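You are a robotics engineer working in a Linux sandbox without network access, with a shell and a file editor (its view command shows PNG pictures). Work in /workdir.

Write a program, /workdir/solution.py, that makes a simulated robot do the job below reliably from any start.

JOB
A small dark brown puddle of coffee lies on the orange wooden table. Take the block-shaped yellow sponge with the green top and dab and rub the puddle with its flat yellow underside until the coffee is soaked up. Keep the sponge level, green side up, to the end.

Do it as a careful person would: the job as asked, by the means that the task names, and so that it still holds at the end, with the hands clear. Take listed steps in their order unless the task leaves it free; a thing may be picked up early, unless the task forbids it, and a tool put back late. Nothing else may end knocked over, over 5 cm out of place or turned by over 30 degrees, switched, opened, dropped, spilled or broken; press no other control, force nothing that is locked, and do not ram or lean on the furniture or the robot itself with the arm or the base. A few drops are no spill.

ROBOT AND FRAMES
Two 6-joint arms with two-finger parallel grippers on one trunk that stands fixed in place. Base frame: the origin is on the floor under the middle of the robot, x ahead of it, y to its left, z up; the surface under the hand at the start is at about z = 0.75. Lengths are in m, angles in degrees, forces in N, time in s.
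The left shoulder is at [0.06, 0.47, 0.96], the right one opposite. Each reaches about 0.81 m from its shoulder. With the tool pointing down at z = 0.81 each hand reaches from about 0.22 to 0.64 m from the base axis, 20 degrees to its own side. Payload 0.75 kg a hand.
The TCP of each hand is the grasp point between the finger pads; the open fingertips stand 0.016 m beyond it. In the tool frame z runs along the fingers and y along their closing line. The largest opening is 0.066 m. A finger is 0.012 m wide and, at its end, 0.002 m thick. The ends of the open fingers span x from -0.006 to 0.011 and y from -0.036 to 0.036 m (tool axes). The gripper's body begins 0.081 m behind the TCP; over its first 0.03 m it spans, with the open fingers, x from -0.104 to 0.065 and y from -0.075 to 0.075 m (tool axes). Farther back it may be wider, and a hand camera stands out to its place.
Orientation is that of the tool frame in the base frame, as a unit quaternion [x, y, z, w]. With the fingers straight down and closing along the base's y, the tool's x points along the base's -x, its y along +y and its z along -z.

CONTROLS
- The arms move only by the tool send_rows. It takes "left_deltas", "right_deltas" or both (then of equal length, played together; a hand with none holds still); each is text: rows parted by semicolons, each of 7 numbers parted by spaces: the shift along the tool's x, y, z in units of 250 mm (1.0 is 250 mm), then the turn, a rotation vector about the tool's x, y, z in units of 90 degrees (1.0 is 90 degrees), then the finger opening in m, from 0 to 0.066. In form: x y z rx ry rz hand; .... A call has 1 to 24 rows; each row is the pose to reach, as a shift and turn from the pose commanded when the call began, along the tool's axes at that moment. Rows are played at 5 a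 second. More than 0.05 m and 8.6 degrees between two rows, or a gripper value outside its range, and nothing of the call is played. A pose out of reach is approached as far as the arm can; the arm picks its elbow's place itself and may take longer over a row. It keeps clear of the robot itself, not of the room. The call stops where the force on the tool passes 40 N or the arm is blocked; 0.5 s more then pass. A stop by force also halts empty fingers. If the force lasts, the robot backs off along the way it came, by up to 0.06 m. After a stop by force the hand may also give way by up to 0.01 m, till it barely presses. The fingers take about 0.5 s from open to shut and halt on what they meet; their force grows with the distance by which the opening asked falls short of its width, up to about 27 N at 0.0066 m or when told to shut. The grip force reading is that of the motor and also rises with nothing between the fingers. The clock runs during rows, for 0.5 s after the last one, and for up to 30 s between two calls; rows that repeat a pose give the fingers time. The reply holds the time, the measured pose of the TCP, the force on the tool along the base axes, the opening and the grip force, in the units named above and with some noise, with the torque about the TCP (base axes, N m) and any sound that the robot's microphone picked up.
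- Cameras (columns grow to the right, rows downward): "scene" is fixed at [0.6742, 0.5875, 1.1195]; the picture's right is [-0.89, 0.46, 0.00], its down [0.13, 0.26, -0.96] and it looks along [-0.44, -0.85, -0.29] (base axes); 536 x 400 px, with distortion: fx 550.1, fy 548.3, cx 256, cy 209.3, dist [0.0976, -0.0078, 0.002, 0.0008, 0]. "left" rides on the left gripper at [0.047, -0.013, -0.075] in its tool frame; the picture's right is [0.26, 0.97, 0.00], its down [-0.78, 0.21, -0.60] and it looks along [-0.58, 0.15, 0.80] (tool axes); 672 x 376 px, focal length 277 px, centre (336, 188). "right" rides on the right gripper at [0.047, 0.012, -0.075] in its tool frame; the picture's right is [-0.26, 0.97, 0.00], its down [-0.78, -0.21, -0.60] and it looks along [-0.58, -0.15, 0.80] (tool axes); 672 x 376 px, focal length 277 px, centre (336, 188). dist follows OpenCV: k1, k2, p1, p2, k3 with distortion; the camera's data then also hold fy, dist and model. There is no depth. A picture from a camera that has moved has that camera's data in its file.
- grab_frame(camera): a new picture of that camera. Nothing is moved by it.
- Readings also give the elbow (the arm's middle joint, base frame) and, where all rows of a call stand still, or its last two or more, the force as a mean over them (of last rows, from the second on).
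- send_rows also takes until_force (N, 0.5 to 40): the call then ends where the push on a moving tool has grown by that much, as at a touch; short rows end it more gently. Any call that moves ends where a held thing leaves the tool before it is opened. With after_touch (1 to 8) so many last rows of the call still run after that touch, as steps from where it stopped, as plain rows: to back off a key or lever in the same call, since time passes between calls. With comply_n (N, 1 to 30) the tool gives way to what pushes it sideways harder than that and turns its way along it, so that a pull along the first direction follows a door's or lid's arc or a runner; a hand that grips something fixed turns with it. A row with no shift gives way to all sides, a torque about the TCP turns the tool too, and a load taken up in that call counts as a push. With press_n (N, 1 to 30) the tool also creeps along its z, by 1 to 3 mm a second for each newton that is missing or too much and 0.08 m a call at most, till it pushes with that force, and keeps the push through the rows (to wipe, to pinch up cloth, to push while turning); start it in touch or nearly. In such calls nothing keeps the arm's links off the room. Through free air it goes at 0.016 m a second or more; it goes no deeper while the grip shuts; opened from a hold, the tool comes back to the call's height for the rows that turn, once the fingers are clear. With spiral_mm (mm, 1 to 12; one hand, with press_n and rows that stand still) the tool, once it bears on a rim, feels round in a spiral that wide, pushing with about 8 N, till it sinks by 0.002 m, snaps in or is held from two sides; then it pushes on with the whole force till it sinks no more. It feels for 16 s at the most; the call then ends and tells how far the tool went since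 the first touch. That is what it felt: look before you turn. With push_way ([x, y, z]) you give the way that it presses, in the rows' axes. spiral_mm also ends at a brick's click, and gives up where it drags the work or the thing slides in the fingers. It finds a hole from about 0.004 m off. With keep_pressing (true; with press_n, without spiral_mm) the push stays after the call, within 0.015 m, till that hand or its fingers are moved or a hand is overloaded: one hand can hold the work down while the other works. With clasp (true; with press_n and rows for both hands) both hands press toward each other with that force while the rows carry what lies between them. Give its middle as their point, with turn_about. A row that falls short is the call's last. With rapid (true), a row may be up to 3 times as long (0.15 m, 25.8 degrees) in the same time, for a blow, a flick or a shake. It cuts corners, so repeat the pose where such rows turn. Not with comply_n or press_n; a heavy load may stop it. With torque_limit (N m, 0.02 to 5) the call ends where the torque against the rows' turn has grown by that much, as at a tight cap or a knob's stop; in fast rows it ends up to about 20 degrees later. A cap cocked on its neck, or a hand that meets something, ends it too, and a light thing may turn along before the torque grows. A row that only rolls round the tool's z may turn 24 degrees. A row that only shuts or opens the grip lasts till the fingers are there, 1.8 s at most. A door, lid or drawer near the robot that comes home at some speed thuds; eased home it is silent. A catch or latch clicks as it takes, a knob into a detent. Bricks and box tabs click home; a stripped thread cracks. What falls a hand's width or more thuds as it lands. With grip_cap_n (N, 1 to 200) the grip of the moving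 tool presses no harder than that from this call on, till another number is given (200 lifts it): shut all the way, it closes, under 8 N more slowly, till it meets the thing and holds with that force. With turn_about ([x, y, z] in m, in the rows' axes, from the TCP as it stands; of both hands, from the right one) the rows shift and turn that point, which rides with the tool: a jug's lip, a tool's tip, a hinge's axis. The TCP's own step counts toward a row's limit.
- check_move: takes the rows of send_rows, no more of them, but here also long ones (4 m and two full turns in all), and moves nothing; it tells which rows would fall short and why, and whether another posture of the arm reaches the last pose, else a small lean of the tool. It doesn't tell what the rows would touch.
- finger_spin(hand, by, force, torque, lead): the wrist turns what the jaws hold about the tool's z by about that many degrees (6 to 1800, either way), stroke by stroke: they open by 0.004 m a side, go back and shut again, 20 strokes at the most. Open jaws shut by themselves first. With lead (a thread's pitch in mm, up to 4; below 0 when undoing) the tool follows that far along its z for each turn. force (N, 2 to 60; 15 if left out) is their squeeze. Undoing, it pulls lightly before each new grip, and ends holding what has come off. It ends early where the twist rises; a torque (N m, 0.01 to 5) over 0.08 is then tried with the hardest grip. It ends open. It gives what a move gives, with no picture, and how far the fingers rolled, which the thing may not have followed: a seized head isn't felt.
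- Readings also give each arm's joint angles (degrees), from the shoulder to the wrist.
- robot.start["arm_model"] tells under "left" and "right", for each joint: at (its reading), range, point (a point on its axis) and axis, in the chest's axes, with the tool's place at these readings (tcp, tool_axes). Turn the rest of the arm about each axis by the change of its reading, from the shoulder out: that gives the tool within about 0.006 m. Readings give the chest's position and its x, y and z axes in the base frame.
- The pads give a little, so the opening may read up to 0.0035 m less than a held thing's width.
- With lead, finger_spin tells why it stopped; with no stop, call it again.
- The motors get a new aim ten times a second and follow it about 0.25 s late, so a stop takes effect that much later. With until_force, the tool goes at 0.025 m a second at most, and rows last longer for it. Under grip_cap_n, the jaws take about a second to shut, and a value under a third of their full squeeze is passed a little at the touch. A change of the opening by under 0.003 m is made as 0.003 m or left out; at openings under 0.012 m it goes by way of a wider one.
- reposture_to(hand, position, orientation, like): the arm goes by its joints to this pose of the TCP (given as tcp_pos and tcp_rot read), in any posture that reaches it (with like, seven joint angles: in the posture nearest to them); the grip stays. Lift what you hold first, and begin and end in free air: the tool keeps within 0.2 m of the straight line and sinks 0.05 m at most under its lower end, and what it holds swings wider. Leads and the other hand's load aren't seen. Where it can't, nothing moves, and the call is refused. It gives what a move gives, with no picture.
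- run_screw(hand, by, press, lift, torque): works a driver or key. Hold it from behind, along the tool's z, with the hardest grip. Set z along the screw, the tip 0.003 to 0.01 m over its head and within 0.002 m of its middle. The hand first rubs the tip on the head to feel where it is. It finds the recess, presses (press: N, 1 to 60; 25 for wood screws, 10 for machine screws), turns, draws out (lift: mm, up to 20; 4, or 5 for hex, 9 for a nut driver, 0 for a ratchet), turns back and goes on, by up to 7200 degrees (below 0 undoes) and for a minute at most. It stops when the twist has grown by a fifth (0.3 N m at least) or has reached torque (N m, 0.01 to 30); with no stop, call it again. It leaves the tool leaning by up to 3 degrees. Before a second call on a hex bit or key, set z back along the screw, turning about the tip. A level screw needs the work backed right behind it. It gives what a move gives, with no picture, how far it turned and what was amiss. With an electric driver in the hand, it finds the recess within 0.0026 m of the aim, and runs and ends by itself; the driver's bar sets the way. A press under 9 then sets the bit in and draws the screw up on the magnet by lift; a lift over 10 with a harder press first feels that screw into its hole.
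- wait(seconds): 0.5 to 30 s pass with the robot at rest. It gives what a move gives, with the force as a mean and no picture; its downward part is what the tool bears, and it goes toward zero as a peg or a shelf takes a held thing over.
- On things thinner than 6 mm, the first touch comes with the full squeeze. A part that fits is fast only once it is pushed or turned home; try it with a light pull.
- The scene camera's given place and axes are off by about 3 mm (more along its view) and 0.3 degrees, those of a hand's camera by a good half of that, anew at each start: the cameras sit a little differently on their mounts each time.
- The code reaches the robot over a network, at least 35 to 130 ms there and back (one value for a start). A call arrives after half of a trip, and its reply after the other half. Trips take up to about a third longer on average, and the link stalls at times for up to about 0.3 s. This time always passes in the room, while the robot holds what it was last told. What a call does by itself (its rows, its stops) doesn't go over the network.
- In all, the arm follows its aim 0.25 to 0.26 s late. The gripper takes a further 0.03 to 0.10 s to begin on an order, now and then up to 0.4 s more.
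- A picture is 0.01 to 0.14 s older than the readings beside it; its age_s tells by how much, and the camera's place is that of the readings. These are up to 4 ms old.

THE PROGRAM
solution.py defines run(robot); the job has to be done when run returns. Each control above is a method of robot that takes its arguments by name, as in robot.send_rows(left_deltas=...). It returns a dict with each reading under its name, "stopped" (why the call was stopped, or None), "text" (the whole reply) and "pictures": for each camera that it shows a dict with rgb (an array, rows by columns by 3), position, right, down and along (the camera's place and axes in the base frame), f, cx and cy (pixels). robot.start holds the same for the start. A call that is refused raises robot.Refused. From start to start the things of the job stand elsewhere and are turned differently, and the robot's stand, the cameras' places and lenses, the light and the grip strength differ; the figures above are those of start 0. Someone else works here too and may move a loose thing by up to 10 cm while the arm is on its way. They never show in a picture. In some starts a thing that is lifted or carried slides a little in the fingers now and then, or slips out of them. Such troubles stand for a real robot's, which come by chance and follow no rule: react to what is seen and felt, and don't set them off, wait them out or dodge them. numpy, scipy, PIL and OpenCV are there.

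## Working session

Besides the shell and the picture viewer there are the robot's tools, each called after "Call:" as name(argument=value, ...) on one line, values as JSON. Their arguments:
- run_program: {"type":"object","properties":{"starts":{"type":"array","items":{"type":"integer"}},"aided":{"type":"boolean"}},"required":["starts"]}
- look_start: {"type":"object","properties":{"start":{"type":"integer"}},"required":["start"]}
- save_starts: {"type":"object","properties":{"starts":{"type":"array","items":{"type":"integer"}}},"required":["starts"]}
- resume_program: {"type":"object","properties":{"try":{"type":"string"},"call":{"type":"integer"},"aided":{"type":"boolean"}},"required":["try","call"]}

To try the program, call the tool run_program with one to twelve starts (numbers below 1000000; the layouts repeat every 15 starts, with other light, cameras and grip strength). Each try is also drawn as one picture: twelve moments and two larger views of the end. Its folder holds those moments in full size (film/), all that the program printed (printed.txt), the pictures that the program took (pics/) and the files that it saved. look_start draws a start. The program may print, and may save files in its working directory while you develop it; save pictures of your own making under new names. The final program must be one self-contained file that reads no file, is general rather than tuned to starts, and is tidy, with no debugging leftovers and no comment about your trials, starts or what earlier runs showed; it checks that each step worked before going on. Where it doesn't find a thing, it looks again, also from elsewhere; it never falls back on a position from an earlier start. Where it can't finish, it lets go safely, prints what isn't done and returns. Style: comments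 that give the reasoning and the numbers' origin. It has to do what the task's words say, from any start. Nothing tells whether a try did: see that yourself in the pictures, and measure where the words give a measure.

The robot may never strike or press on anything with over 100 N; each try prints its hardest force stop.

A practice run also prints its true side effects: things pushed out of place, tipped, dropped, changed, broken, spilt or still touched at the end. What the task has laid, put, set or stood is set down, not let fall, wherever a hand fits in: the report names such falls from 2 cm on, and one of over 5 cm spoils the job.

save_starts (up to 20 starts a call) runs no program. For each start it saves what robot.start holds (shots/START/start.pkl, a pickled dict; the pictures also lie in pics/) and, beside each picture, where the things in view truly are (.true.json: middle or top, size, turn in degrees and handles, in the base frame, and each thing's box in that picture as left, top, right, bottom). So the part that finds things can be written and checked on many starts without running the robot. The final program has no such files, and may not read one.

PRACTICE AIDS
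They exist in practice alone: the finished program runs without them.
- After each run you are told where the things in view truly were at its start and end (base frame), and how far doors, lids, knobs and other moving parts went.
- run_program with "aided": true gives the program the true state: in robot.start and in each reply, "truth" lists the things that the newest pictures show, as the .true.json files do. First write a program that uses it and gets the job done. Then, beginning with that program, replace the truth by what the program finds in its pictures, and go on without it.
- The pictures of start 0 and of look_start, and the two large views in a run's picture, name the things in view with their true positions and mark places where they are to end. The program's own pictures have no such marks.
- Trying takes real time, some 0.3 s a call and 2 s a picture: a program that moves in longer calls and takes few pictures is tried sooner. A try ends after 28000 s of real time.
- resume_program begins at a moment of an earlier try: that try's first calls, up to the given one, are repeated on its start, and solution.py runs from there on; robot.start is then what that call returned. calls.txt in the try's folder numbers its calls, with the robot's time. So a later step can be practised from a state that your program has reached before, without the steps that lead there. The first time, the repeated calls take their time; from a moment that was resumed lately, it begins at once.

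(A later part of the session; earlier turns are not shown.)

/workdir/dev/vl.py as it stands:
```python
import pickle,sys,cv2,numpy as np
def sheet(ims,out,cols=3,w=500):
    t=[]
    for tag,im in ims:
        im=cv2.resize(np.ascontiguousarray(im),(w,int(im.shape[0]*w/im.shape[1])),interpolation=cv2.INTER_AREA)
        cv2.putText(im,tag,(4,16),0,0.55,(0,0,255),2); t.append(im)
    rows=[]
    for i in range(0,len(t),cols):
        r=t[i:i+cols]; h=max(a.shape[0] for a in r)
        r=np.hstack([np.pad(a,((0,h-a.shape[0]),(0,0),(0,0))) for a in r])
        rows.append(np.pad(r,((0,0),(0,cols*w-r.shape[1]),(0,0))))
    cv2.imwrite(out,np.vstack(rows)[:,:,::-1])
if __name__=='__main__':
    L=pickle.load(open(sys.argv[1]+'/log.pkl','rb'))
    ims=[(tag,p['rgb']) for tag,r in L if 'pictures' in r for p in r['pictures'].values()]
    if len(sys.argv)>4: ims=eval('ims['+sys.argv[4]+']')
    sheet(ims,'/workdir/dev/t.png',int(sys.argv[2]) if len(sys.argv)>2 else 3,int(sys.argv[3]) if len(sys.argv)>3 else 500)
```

View /workdir/dev/t.png

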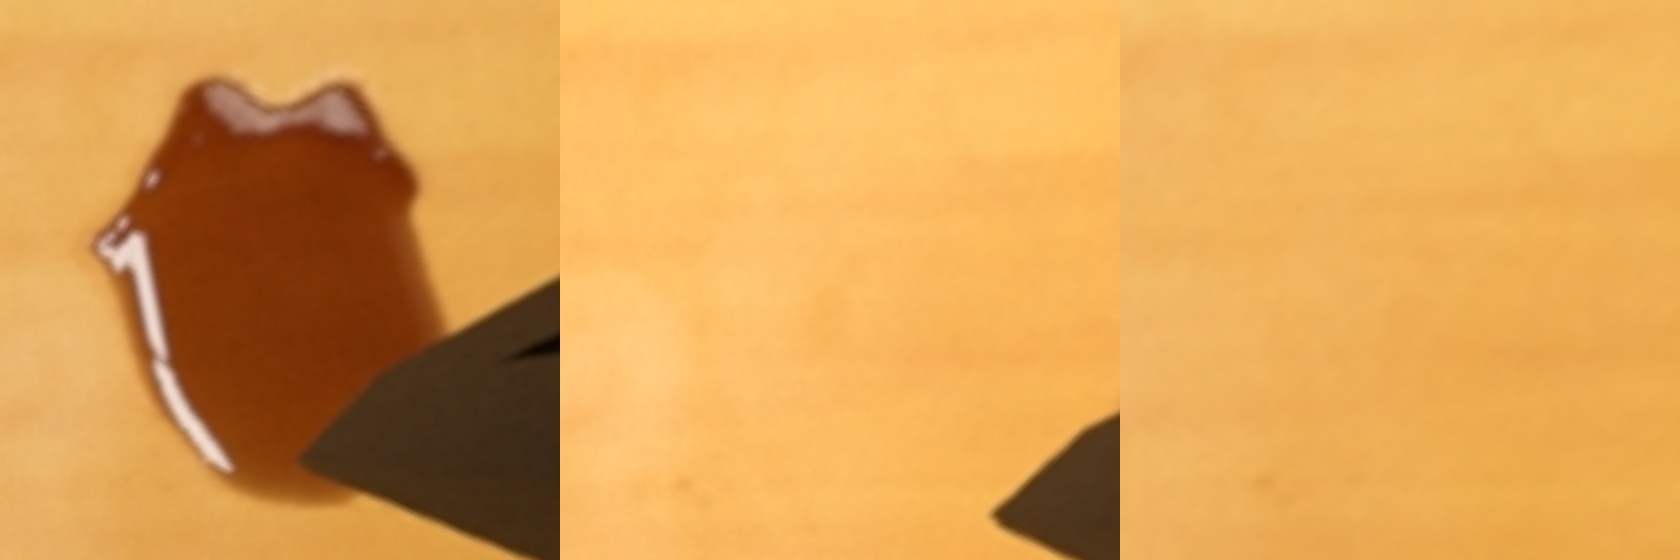

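View /workdir/runs/028_start109/film.png

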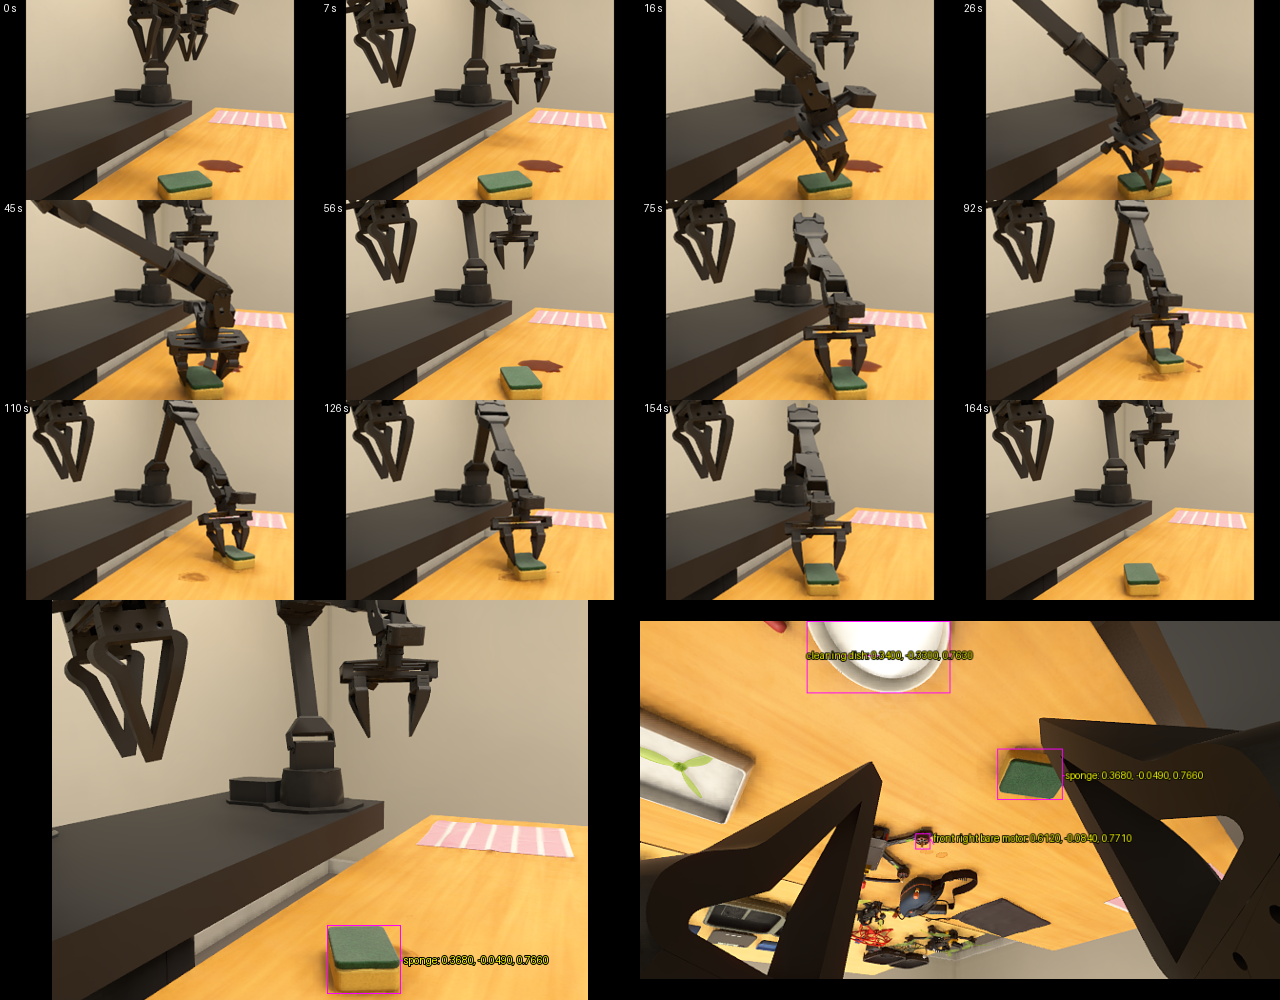

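Call:
run_program(starts=[112,113,114,5021,17342,40213,88804,123455,301276,456787,700018,912349])

```text
start 112: the program ran to its end; ended at 205 s after 168 calls; force stops 0; side effects: none; picture: runs/029_start112/film.png
truly, at the start (base frame, m): sponge middle [0.345, -0.18, 0.766]; cleaning dish middle [0.39, -0.38, 0.763], turned -180.0 degrees; front right bare motor middle [0.662, -0.134, 0.771], turned to -0.0 degrees (shut 0.0, open 360.0); front left bare motor middle [0.713, -0.292, 0.771], turned to 0.0 degrees (shut 0.0, open 360.0); pliers middle [0.422, -0.53, 0.758], turned -100.0 degrees; third head strap link middle [0.72, 0.061, 0.762], turned to -0.0 degrees (shut -60.0, open 60.0); second head strap link middle [0.733, 0.032, 0.762], turned to -0.0 degrees (shut -60.0, open 60.0); fourth head strap link middle [0.741, 0.087, 0.762], turned to -0.0 degrees (shut -60.0, open 60.0); bare quadcopter middle [0.766, -0.188, 0.78], turned -162.0 degrees; spiral cable wrap middle [0.758, 0.048, 0.756], turned 112.0 degrees; first head strap link middle [0.759, 0.016, 0.762], turned to -0.0 degrees (shut -60.0, open 60.0); fifth head strap link middle [0.776, 0.093, 0.762], turned to -0.0 degrees (shut -60.0, open 60.0); sixth head strap link middle [0.808, 0.089, 0.762], turned to -0.0 degrees (shut -60.0, open 60.0)
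truly, at the end (base frame, m): sponge middle [0.348, -0.069, 0.766]; cleaning dish middle [0.39, -0.38, 0.763], turned -180.0 degrees
truly, parts that move: front right bare motor turns from 0 (shut) to 360 (open) degrees: -0 at the start, -0 to -0 on the way, -0 at the end; front left bare motor turns from 0 (shut) to 360 (open) degrees: 0 at the start, 0 to 0 on the way, 0 at the end; third head strap link turns from -60 (shut) to 60 (open) degrees: -0 at the start, -0 to -0 on the way, -0 at the end; second head strap link turns from -60 (shut) to 60 (open) degrees: -0 at the start, -0 to -0 on the way, -0 at the end; fourth head strap link turns from -60 (shut) to 60 (open) degrees: -0 at the start, -0 to -0 on the way, -0 at the end; first head strap link turns from -60 (shut) to 60 (open) degrees: -0 at the start, -0 to -0 on the way, -0 at the end; fifth head strap link turns from -60 (shut) to 60 (open) degrees: -0 at the start, -0 to -0 on the way, -0 at the end; sixth head strap link turns from -60 (shut) to 60 (open) degrees: -0 at the start, -0 to -0 on the way, -0 at the end
Looking again: the sponge is not squarely between the fingers
The coffee is soaked up; the sponge lies level and the hands are clear.

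start 113: the program ran to its end; ended at 160 s after 132 calls; force stops 0; side effects: none; picture: runs/029_start113/film.png
truly, at the start (base frame, m): sponge middle [0.327, -0.154, 0.766]; cleaning dish middle [0.39, -0.33, 0.763], turned 180.0 degrees; third head strap link middle [0.72, 0.11, 0.762], turned to -0.0 degrees (shut -60.0, open 60.0); front right bare motor middle [0.662, -0.084, 0.771], turned to -0.0 degrees (shut 0.0, open 360.0); pliers middle [0.422, -0.48, 0.758], turned -100.0 degrees; toothbrush middle [0.33, -0.48, 0.758], turned -85.0 degrees; second head strap link middle [0.733, 0.081, 0.762], turned to -0.0 degrees (shut -60.0, open 60.0); fourth head strap link middle [0.741, 0.136, 0.762], turned to -0.0 degrees (shut -60.0, open 60.0); first head strap link middle [0.759, 0.066, 0.762], turned to -0.0 degrees (shut -60.0, open 60.0); spiral cable wrap middle [0.758, 0.098, 0.756], turned 112.0 degrees; fifth head strap link middle [0.776, 0.143, 0.762], turned to -0.0 degrees (shut -60.0, open 60.0); front left bare motor middle [0.713, -0.242, 0.771], turned to 0.0 degrees (shut 0.0, open 360.0)
truly, at the end (base frame, m): sponge middle [0.34, -0.069, 0.766]; cleaning dish middle [0.39, -0.33, 0.763], turned 180.0 degrees; toothbrush middle [0.33, -0.48, 0.758], turned -85.0 degrees; pliers middle [0.422, -0.48, 0.758], turned -100.0 degrees
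truly, parts that move: third head strap link turns from -60 (shut) to 60 (open) degrees: -0 at the start, -0 to -0 on the way, -0 at the end; front right bare motor turns from 0 (shut) to 360 (open) degrees: -0 at the start, -0 to -0 on the way, -0 at the end; second head strap link turns from -60 (shut) to 60 (open) degrees: -0 at the start, -0 to -0 on the way, -0 at the end; fourth head strap link turns from -60 (shut) to 60 (open) degrees: -0 at the start, -0 to -0 on the way, -0 at the end; first head strap link turns from -60 (shut) to 60 (open) degrees: -0 at the start, -0 to -0 on the way, -0 at the end; fifth head strap link turns from -60 (shut) to 60 (open) degrees: -0 at the start, -0 to -0 on the way, -0 at the end; front left bare motor turns from 0 (shut) to 360 (open) degrees: 0 at the start, 0 to 0 on the way, 0 at the end; rear right bare motor turns from 0 (shut) to 360 (open) degrees: -0 at the start, -0 to -0 on the way, -0 at the end
The coffee is soaked up; the sponge lies level and the hands are clear.

start 114: the program ran to its end; ended at 165 s after 138 calls; force stops 0; side effects: none; picture: runs/029_start114/film.png
truly, at the start (base frame, m): sponge middle [0.335, -0.162, 0.766]; cleaning dish middle [0.34, -0.38, 0.763], turned 180.0 degrees; third head strap link middle [0.67, 0.06, 0.762], turned to -0.0 degrees (shut -60.0, open 60.0); front right bare motor middle [0.612, -0.134, 0.771], turned to -0.0 degrees (shut 0.0, open 360.0); second head strap link middle [0.683, 0.031, 0.762], turned to -0.0 degrees (shut -60.0, open 60.0); fourth head strap link middle [0.691, 0.086, 0.762], turned to -0.0 degrees (shut -60.0, open 60.0); pliers middle [0.372, -0.53, 0.758], turned -100.0 degrees; front left bare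 motor middle [0.663, -0.292, 0.771], turned to 0.0 degrees (shut 0.0, open 360.0); spiral cable wrap middle [0.708, 0.048, 0.756], turned 112.0 degrees; first head strap link middle [0.709, 0.016, 0.762], turned to -0.0 degrees (shut -60.0, open 60.0); toothbrush middle [0.28, -0.53, 0.758], turned -85.0 degrees; fifth head strap link middle [0.726, 0.093, 0.762], turned to -0.0 degrees (shut -60.0, open 60.0)
truly, at the end (base frame, m): sponge middle [0.317, -0.067, 0.766]; cleaning dish middle [0.34, -0.38, 0.763], turned 180.0 degrees; toothbrush middle [0.28, -0.53, 0.758], turned -85.0 degrees; pliers middle [0.372, -0.53, 0.758], turned -100.0 degrees; front right bare motor middle [0.612, -0.134, 0.771], turned to -0.0 degrees (shut 0.0, open 360.0); front left bare motor middle [0.663, -0.292, 0.771], turned to 0.0 degrees (shut 0.0, open 360.0)
truly, parts that move: third head strap link turns from -60 (shut) to 60 (open) degrees: -0 at the start, -0 to -0 on the way, -0 at the end; front right bare motor turns from 0 (shut) to 360 (open) degrees: -0 at the start, -0 to -0 on the way, -0 at the end; second head strap link turns from -60 (shut) to 60 (open) degrees: -0 at the start, -0 to -0 on the way, -0 at the end; fourth head strap link turns from -60 (shut) to 60 (open) degrees: -0 at the start, -0 to -0 on the way, -0 at the end; front left bare motor turns from 0 (shut) to 360 (open) degrees: 0 at the start, 0 to 0 on the way, 0 at the end; first head strap link turns from -60 (shut) to 60 (open) degrees: -0 at the start, -0 to -0 on the way, -0 at the end; fifth head strap link turns from -60 (shut) to 60 (open) degrees: -0 at the start, -0 to -0 on the way, -0 at the end; rear right bare motor turns from 0 (shut) to 360 (open) degrees: -0 at the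 start, -0 to -0 on the way, -0 at the end
The coffee is soaked up; the sponge lies level and the hands are clear.

start 5021: the program ran to its end; ended at 195 s after 152 calls; force stops 0; side effects: none; picture: runs/029_start5021/film.png
truly, at the start (base frame, m): sponge middle [0.374, -0.104, 0.766]; cleaning dish middle [0.34, -0.38, 0.763], turned 180.0 degrees; front right bare motor middle [0.612, -0.134, 0.771], turned to -0.0 degrees (shut 0.0, open 360.0); pliers middle [0.372, -0.53, 0.758], turned -100.0 degrees; toothbrush middle [0.28, -0.53, 0.758], turned -85.0 degrees; front left bare motor middle [0.663, -0.292, 0.771], turned to 0.0 degrees (shut 0.0, open 360.0); third head strap link middle [0.67, 0.06, 0.762], turned to -0.0 degrees (shut -60.0, open 60.0)
truly, at the end (base frame, m): sponge middle [0.308, -0.068, 0.766]; cleaning dish middle [0.34, -0.38, 0.763], turned 180.0 degrees; front right bare motor middle [0.612, -0.134, 0.771], turned to -0.0 degrees (shut 0.0, open 360.0); front left bare motor middle [0.663, -0.292, 0.771], turned to 0.0 degrees (shut 0.0, open 360.0)
truly, parts that move: front right bare motor turns from 0 (shut) to 360 (open) degrees: -0 at the start, -0 to -0 on the way, -0 at the end; front left bare motor turns from 0 (shut) to 360 (open) degrees: 0 at the start, 0 to 0 on the way, 0 at the end; third head strap link turns from -60 (shut) to 60 (open) degrees: -0 at the start, -0 to -0 on the way, -0 at the end; fourth head strap link turns from -60 (shut) to 60 (open) degrees: -0 at the start, -0 to -0 on the way, -0 at the end; second head strap link turns from -60 (shut) to 60 (open) degrees: -0 at the start, -0 to -0 on the way, -0 at the end; first head strap link turns from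 -60 (shut) to 60 (open) degrees: -0 at the start, -0 to -0 on the way, -0 at the end; fifth head strap link turns from -60 (shut) to 60 (open) degrees: -0 at the start, -0 to -0 on the way, -0 at the end; sixth head strap link turns from -60 (shut) to 60 (open) degrees: -0 at the start, -0 to -0 on the way, -0 at the end
The coffee is soaked up; the sponge lies level and the hands are clear.

start 17342: the program ran to its end; ended at 166 s after 134 calls; force stops 0; side effects: none; picture: runs/029_start17342/film.png
truly, at the start (base frame, m): sponge middle [0.394, -0.216, 0.766]; cleaning dish middle [0.34, -0.38, 0.763], turned 180.0 degrees; front right bare motor middle [0.612, -0.134, 0.771], turned to -0.0 degrees (shut 0.0, open 360.0); front left bare motor middle [0.663, -0.292, 0.771], turned to 0.0 degrees (shut 0.0, open 360.0); pliers middle [0.372, -0.53, 0.758], turned -100.0 degrees; toothbrush middle [0.28, -0.53, 0.758], turned -85.0 degrees; bare quadcopter middle [0.715, -0.188, 0.78], turned -162.0 degrees; third head strap link middle [0.67, 0.06, 0.762], turned to -0.0 degrees (shut -60.0, open 60.0); second head strap link middle [0.683, 0.031, 0.762], turned to -0.0 degrees (shut -60.0, open 60.0); anticlockwise spare propeller middle [0.7, -0.526, 0.758], turned -90.0 degrees; fourth head strap link middle [0.691, 0.086, 0.762], turned to -0.0 degrees (shut -60.0, open 60.0); rear right bare motor middle [0.754, -0.088, 0.771], turned to -0.0 degrees (shut 0.0, open 360.0); first head strap link middle [0.709, 0.016, 0.762], turned to -0.0 degrees (shut -60.0, open 60.0); rear left bare motor middle [0.806, -0.246, 0.771], turned to 0.0 degrees (shut 0.0, open 360.0); spiral cable wrap middle [0.708, 0.048, 0.756],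 turned 112.0 degrees; fifth head strap link middle [0.726, 0.093, 0.762], turned to -0.0 degrees (shut -60.0, open 60.0)
truly, at the end (base frame, m): sponge middle [0.32, -0.08, 0.766]; cleaning dish middle [0.34, -0.38, 0.763], turned 180.0 degrees; toothbrush middle [0.28, -0.53, 0.758], turned -85.0 degrees; pliers middle [0.372, -0.53, 0.758], turned -100.0 degrees; front right bare motor middle [0.612, -0.134, 0.771], turned to -0.0 degrees (shut 0.0, open 360.0); front left bare motor middle [0.663, -0.292, 0.771], turned to 0.0 degrees (shut 0.0, open 360.0)
truly, parts that move: front right bare motor turns from 0 (shut) to 360 (open) degrees: -0 at the start, -0 to -0 on the way, -0 at the end; front left bare motor turns from 0 (shut) to 360 (open) degrees: 0 at the start, 0 to 0 on the way, 0 at the end; third head strap link turns from -60 (shut) to 60 (open) degrees: -0 at the start, -0 to -0 on the way, -0 at the end; second head strap link turns from -60 (shut) to 60 (open) degrees: -0 at the start, -0 to -0 on the way, -0 at the end; fourth head strap link turns from -60 (shut) to 60 (open) degrees: -0 at the start, -0 to -0 on the way, -0 at the end; rear right bare motor turns from 0 (shut) to 360 (open) degrees: -0 at the start, -0 to -0 on the way, -0 at the end; first head strap link turns from -60 (shut) to 60 (open) degrees: -0 at the start, -0 to -0 on the way, -0 at the end; rear left bare motor turns from 0 (shut) to 360 (open) degrees: 0 at the start, 0 to 0 on the way, 0 at the end
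The coffee is soaked up; the sponge lies level and the hands are clear.

start 40213: the program ran to its end; ended at 145 s after 107 calls; force stops 0; side effects: none; picture: runs/029_start40213/film.png
truly, at the start (base frame, m): sponge middle [0.401, -0.058, 0.766]; cleaning dish middle [0.34, -0.33, 0.763], turned 180.0 degrees; third head strap link middle [0.67, 0.11, 0.762], turned to -0.0 degrees (shut -60.0, open 60.0); front right bare motor middle [0.612, -0.084, 0.771], turned to -0.0 degrees (shut 0.0, open 360.0); fourth head strap link middle [0.691, 0.136, 0.762], turned to -0.0 degrees (shut -60.0, open 60.0); second head strap link middle [0.683, 0.081, 0.762], turned to -0.0 degrees (shut -60.0, open 60.0); spiral cable wrap middle [0.708, 0.098, 0.756], turned 112.0 degrees; first head strap link middle [0.709, 0.066, 0.762], turned to -0.0 degrees (shut -60.0, open 60.0); fifth head strap link middle [0.726, 0.143, 0.762], turned to -0.0 degrees (shut -60.0, open 60.0); pliers middle [0.372, -0.48, 0.758], turned -100.0 degrees; toothbrush middle [0.28, -0.48, 0.758], turned -85.0 degrees; front left bare motor middle [0.663, -0.242, 0.771], turned to 0.0 degrees (shut 0.0, open 360.0); sixth head strap link middle [0.758, 0.138, 0.762], turned to -0.0 degrees (shut -60.0, open 60.0)
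truly, at the end (base frame, m): sponge middle [0.391, -0.025, 0.766]; cleaning dish middle [0.34, -0.33, 0.763], turned 180.0 degrees; toothbrush middle [0.28, -0.48, 0.758], turned -85.0 degrees; front left bare motor middle [0.663, -0.242, 0.771], turned to 0.0 degrees (shut 0.0, open 360.0); front right bare motor middle [0.612, -0.084, 0.771], turned to -0.0 degrees (shut 0.0, open 360.0)
truly, parts that move: third head strap link turns from -60 (shut) to 60 (open) degrees: -0 at the start, -0 to -0 on the way, -0 at the end; front right bare motor turns from 0 (shut) to 360 (open) degrees: -0 at the start, -0 to -0 on the way, -0 at the end; fourth head strap link turns from -60 (shut) to 60 (open) degrees: -0 at the start, -0 to -0 on the way, -0 at the end; second head strap link turns from -60 (shut) to 60 (open) degrees: -0 at the start, -0 to -0 on the way, -0 at the end; first head strap link turns from -60 (shut) to 60 (open) degrees: -0 at the start, -0 to -0 on the way, -0 at the end; fifth head strap link turns from -60 (shut) to 60 (open) degrees: -0 at the start, -0 to -0 on the way, -0 at the end; front left bare motor turns from 0 (shut) to 360 (open) degrees: 0 at the start, 0 to 0 on the way, 0 at the end; sixth head strap link turns from -60 (shut) to 60 (open) degrees: -0 at the start, -0 to -0 on the way, -0 at the end
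The coffee is soaked up; the sponge lies level and the hands are clear.

start 88804: the program ran to its end; ended at 167 s after 137 calls; force stops 0; side effects: none; picture: runs/029_start88804/film.png
truly, at the start (base frame, m): sponge middle [0.388, -0.082, 0.766]; front right bare motor middle [0.612, -0.084, 0.771], turned to -0.0 degrees (shut 0.0, open 360.0); cleaning dish middle [0.34, -0.33, 0.763], turned -180.0 degrees; front left bare motor middle [0.663, -0.242, 0.771], turned to 0.0 degrees (shut 0.0, open 360.0); bare quadcopter middle [0.716, -0.138, 0.78], turned -162.0 degrees; pliers middle [0.372, -0.48, 0.758], turned -100.0 degrees; second head strap link middle [0.683, 0.082, 0.762], turned to -0.0 degrees (shut -60.0, open 60.0); third head strap link middle [0.67, 0.111, 0.762], turned to -0.0 degrees (shut -60.0, open 60.0); rear right bare motor middle [0.754, -0.037, 0.771], turned to -0.0 degrees (shut 0.0, open 360.0); first head strap link middle [0.709, 0.066, 0.762], turned to -0.0 degrees (shut -60.0, open 60.0); toothbrush middle [0.28, -0.48, 0.758], turned -85.0 degrees; spiral cable wrap middle [0.708, 0.098, 0.756], turned 112.0 degrees; fourth head strap link middle [0.691, 0.137, 0.762], turned to -0.0 degrees (shut -60.0, open 60.0)
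truly, at the end (base frame, m): sponge middle [0.362, -0.052, 0.766]; cleaning dish middle [0.34, -0.33, 0.763], turned -180.0 degrees; toothbrush middle [0.28, -0.48, 0.758], turned -85.0 degrees; front left bare motor middle [0.663, -0.242, 0.771], turned to 0.0 degrees (shut 0.0, open 360.0); front right bare motor middle [0.612, -0.084, 0.771], turned to -0.0 degrees (shut 0.0, open 360.0)
truly, parts that move: front right bare motor turns from 0 (shut) to 360 (open) degrees: -0 at the start, -0 to -0 on the way, -0 at the end; front left bare motor turns from 0 (shut) to 360 (open) degrees: 0 at the start, 0 to 0 on the way, 0 at the end; second head strap link turns from -60 (shut) to 60 (open) degrees: -0 at the start, -0 to -0 on the way, -0 at the end; third head strap link turns from -60 (shut) to 60 (open) degrees: -0 at the start, -0 to -0 on the way, -0 at the end; rear right bare motor turns from 0 (shut) to 360 (open) degrees: -0 at the start, -0 to -0 on the way, -0 at the end; first head strap link turns from -60 (shut) to 60 (open) degrees: -0 at the start, -0 to -0 on the way, -0 at the end; fourth head strap link turns from -60 (shut) to 60 (open) degrees: -0 at the start, -0 to -0 on the way, -0 at the end; fifth head strap link turns from -60 (shut) to 60 (open) degrees: -0 at the start, -0 to -0 on the way, -0 at the end
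The coffee is soaked up; the sponge lies level and the hands are clear.

start 123455: the program ran to its end; ended at 172 s after 139 calls; force stops 0; side effects: none; picture: runs/029_start123455/film.png
truly, at the start (base frame, m): sponge middle [0.323, -0.173, 0.766]; cleaning dish middle [0.39, -0.38, 0.763], turned 180.0 degrees; pliers middle [0.422, -0.53, 0.758], turned -100.0 degrees; toothbrush middle [0.33, -0.53, 0.758], turned -85.0 degrees; front left bare motor middle [0.713, -0.292, 0.771], turned to 0.0 degrees (shut 0.0, open 360.0); bare quadcopter middle [0.765, -0.188, 0.78], turned -162.0 degrees
truly, at the end (base frame, m): sponge middle [0.358, -0.054, 0.766]; cleaning dish middle [0.39, -0.38, 0.763], turned 180.0 degrees; toothbrush middle [0.33, -0.53, 0.758], turned -85.0 degrees; pliers middle [0.422, -0.53, 0.758], turned -100.0 degrees
truly, parts that move: front left bare motor turns from 0 (shut) to 360 (open) degrees: 0 at the start, 0 to 0 on the way, 0 at the end; third head strap link turns from -60 (shut) to 60 (open) degrees: -0 at the start, -0 to -0 on the way, -0 at the end; fourth head strap link turns from -60 (shut) to 60 (open) degrees: -0 at the start, -0 to -0 on the way, -0 at the end; second head strap link turns from -60 (shut) to 60 (open) degrees: -0 at the start, -0 to -0 on the way, -0 at the end; fifth head strap link turns from -60 (shut) to 60 (open) degrees: -0 at the start, -0 to -0 on the way, -0 at the end; first head strap link turns from -60 (shut) to 60 (open) degrees: -0 at the start, -0 to -0 on the way, -0 at the end; front right bare motor turns from 0 (shut) to 360 (open) degrees: -0 at the start, -0 to -0 on the way, -0 at the end; sixth head strap link turns from -60 (shut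) to 60 (open) degrees: -0 at the start, -0 to -0 on the way, -0 at the end
The coffee is soaked up; the sponge lies level and the hands are clear.

start 301276: the program ran to its end; ended at 527 s after 346 calls; force stops 0; side effects: none; picture: runs/029_start301276/film.png
truly, at the start (base frame, m): sponge middle [0.439, -0.136, 0.766]; cleaning dish middle [0.34, -0.33, 0.763], turned 180.0 degrees; front right bare motor middle [0.612, -0.084, 0.771], turned to -0.0 degrees (shut 0.0, open 360.0); third head strap link middle [0.67, 0.11, 0.762], turned to -0.0 degrees (shut -60.0, open 60.0); second head strap link middle [0.683, 0.081, 0.762], turned to -0.0 degrees (shut -60.0, open 60.0); fourth head strap link middle [0.691, 0.136, 0.762], turned to -0.0 degrees (shut -60.0, open 60.0)
truly, at the end (base frame, m): sponge middle [0.565, 0.172, 0.766]; cleaning dish middle [0.34, -0.33, 0.763], turned 180.0 degrees; toothbrush middle [0.28, -0.48, 0.758], turned -85.0 degrees; front right bare motor middle [0.612, -0.084, 0.771], turned to -0.0 degrees (shut 0.0, open 360.0); front left bare motor middle [0.663, -0.242, 0.771], turned to 0.0 degrees (shut 0.0, open 360.0)
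truly, parts that move: front right bare motor turns from 0 (shut) to 360 (open) degrees: -0 at the start, -0 to -0 on the way, -0 at the end; third head strap link turns from -60 (shut) to 60 (open) degrees: -0 at the start, -0 to -0 on the way, -0 at the end; second head strap link turns from -60 (shut) to 60 (open) degrees: -0 at the start, -0 to -0 on the way, -0 at the end; fourth head strap link turns from -60 (shut) to 60 (open) degrees: -0 at the start, -0 to -0 on the way, -0 at the end; front left bare motor turns from 0 (shut) to 360 (open) degrees: 0 at the start, 0 to 0 on the way, 0 at the end; first head strap link turns from -60 (shut) to 60 (open) degrees: -0 at the start, -0 to -0 on the way, -0 at the end; fifth head strap link turns from -60 (shut) to 60 (open) degrees: -0 at the start, -0 to -0 on the way, -0 at the end; sixth head strap link turns from -60 (shut) to 60 (open) degrees: -0 at the start, -0 to -0 on the way, -0 at the end
The coffee is soaked up; the sponge lies level and the hands are clear.

start 456787: the program ran to its end; ended at 171 s after 145 calls; force stops 0; side effects: none; picture: runs/029_start456787/film.png
truly, at the start (base frame, m): sponge middle [0.345, -0.18, 0.766]; cleaning dish middle [0.39, -0.38, 0.763], turned 180.0 degrees; pliers middle [0.422, -0.53, 0.758], turned -100.0 degrees; toothbrush middle [0.33, -0.53, 0.758], turned -85.0 degrees; front left bare motor middle [0.713, -0.292, 0.771], turned to 0.0 degrees (shut 0.0, open 360.0); bare quadcopter middle [0.765, -0.188, 0.78], turned -162.0 degrees; third head strap link middle [0.72, 0.06, 0.762], turned to -0.0 degrees (shut -60.0, open 60.0)
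truly, at the end (base frame, m): sponge middle [0.352, -0.066, 0.766]; cleaning dish middle [0.39, -0.38, 0.763], turned 180.0 degrees; toothbrush middle [0.33, -0.53, 0.758], turned -85.0 degrees; pliers middle [0.422, -0.53, 0.758], turned -100.0 degrees
truly, parts that move: front left bare motor turns from 0 (shut) to 360 (open) degrees: 0 at the start, 0 to 0 on the way, 0 at the end; third head strap link turns from -60 (shut) to 60 (open) degrees: -0 at the start, -0 to -0 on the way, -0 at the end; fourth head strap link turns from -60 (shut) to 60 (open) degrees: -0 at the start, -0 to -0 on the way, -0 at the end; second head strap link turns from -60 (shut) to 60 (open) degrees: -0 at the start, -0 to -0 on the way, -0 at the end; fifth head strap link turns from -60 (shut) to 60 (open) degrees: -0 at the start, -0 to -0 on the way, -0 at the end; first head strap link turns from -60 (shut) to 60 (open) degrees: -0 at the start, -0 to -0 on the way, -0 at the end; front right bare motor turns from 0 (shut) to 360 (open) degrees: -0 at the start, -0 to -0 on the way, -0 at the end; sixth head strap link turns from -60 (shut) to 60 (open) degrees: -0 at the start, -0 to -0 on the way, -0 at the end
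The coffee is soaked up; the sponge lies level and the hands are clear.

start 700018: the program ran to its end; ended at 123 s after 102 calls; force stops 0; side effects: none; picture: runs/029_start700018/film.png
truly, at the start (base frame, m): sponge middle [0.401, -0.058, 0.766]; cleaning dish middle [0.34, -0.33, 0.763], turned 180.0 degrees; front right bare motor middle [0.612, -0.084, 0.771], turned to -0.0 degrees (shut 0.0, open 360.0); front left bare motor middle [0.663, -0.242, 0.771], turned to 0.0 degrees (shut 0.0, open 360.0); pliers middle [0.372, -0.48, 0.758], turned -100.0 degrees; toothbrush middle [0.28, -0.48, 0.758], turned -85.0 degrees; bare quadcopter middle [0.716, -0.138, 0.78], turned -162.0 degrees; third head strap link middle [0.67, 0.11, 0.762], turned to -0.0 degrees (shut -60.0, open 60.0); fourth head strap link middle [0.691, 0.136, 0.762], turned to -0.0 degrees (shut -60.0, open 60.0); rear right bare motor middle [0.754, -0.038, 0.771], turned to -0.0 degrees (shut 0.0, open 360.0); second head strap link middle [0.683, 0.081, 0.762], turned to -0.0 degrees (shut -60.0, open 60.0)
truly, at the end (base frame, m): sponge middle [0.393, -0.028, 0.766]; cleaning dish middle [0.34, -0.33, 0.763], turned 180.0 degrees; toothbrush middle [0.28, -0.48, 0.758], turned -85.0 degrees; front left bare motor middle [0.663, -0.242, 0.771], turned to 0.0 degrees (shut 0.0, open 360.0); front right bare motor middle [0.612, -0.084, 0.771], turned to -0.0 degrees (shut 0.0, open 360.0)
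truly, parts that move: front right bare motor turns from 0 (shut) to 360 (open) degrees: -0 at the start, -0 to -0 on the way, -0 at the end; front left bare motor turns from 0 (shut) to 360 (open) degrees: 0 at the start, 0 to 0 on the way, 0 at the end; third head strap link turns from -60 (shut) to 60 (open) degrees: -0 at the start, -0 to -0 on the way, -0 at the end; fourth head strap link turns from -60 (shut) to 60 (open) degrees: -0 at the start, -0 to -0 on the way, -0 at the end; rear right bare motor turns from 0 (shut) to 360 (open) degrees: -0 at the start, -0 to -0 on the way, -0 at the end; second head strap link turns from -60 (shut) to 60 (open) degrees: -0 at the start, -0 to -0 on the way, -0 at the end; fifth head strap link turns from -60 (shut) to 60 (open) degrees: -0 at the start, -0 to -0 on the way, -0 at the end; first head strap link turns from -60 (shut) to 60 (open) degrees: -0 at the start, -0 to -0 on the way, -0 at the end
The coffee is soaked up; the sponge lies level and the hands are clear.

start 912349: the program ran to its end; ended at 170 s after 135 calls; force stops 0; side effects: none; picture: runs/029_start912349/film.png
truly, at the start (base frame, m): sponge middle [0.388, -0.082, 0.766]; cleaning dish middle [0.34, -0.33, 0.763], turned 180.0 degrees; front right bare motor middle [0.612, -0.084, 0.771], turned to -0.0 degrees (shut 0.0, open 360.0); front left bare motor middle [0.663, -0.242, 0.771], turned to 0.0 degrees (shut 0.0, open 360.0); pliers middle [0.372, -0.48, 0.758], turned -100.0 degrees; toothbrush middle [0.28, -0.48, 0.758], turned -85.0 degrees; bare quadcopter middle [0.716, -0.138, 0.78], turned -162.0 degrees; rear right bare motor middle [0.754, -0.038, 0.771], turned to -0.0 degrees (shut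 0.0, open 360.0)
truly, at the end (base frame, m): sponge middle [0.368, -0.052, 0.766]; cleaning dish middle [0.34, -0.33, 0.763], turned 180.0 degrees; toothbrush middle [0.28, -0.48, 0.758], turned -85.0 degrees; pliers middle [0.372, -0.48, 0.758], turned -100.0 degrees; front left bare motor middle [0.663, -0.242, 0.771], turned to 0.0 degrees (shut 0.0, open 360.0); front right bare motor middle [0.612, -0.084, 0.771], turned to -0.0 degrees (shut 0.0, open 360.0)
truly, parts that move: front right bare motor turns from 0 (shut) to 360 (open) degrees: -0 at the start, -0 to -0 on the way, -0 at the end; front left bare motor turns from 0 (shut) to 360 (open) degrees: 0 at the start, 0 to 0 on the way, 0 at the end; rear right bare motor turns from 0 (shut) to 360 (open) degrees: -0 at the start, -0 to -0 on the way, -0 at the end; third head strap link turns from -60 (shut) to 60 (open) degrees: -0 at the start, -0 to -0 on the way, -0 at the end; fourth head strap link turns from -60 (shut) to 60 (open) degrees: -0 at the start, -0 to -0 on the way, -0 at the end; second head strap link turns from -60 (shut) to 60 (open) degrees: -0 at the start, -0 to -0 on the way, -0 at the end; fifth head strap link turns from -60 (shut) to 60 (open) degrees: -0 at the start, -0 to -0 on the way, -0 at the end; first head strap link turns from -60 (shut) to 60 (open) degrees: -0 at the start, -0 to -0 on the way, -0 at the end
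The coffee is soaked up; the sponge lies level and the hands are clear.
```

```bash
cd /workdir; ls runs | tail -30; cd dev; python chk.py ../runs/029_*; ls -la t.png; cat ../runs/029_start301276/printed.txt
```

```text
026_start28
026_start37
026_start38
027_start27
027_start28
027_start39
028_start100
028_start101
028_start102
028_start103
028_start104
028_start105
028_start106
028_start107
028_start108
028_start109
028_start110
028_start111
029_start112
029_start113
029_start114
029_start123455
029_start17342
029_start301276
029_start40213
029_start456787
029_start5021
029_start700018
029_start88804
029_start912349
-rw-r--r-- 1 agent agent 2303962 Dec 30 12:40 t.png
The coffee is soaked up; the sponge lies level and the hands are clear.
```

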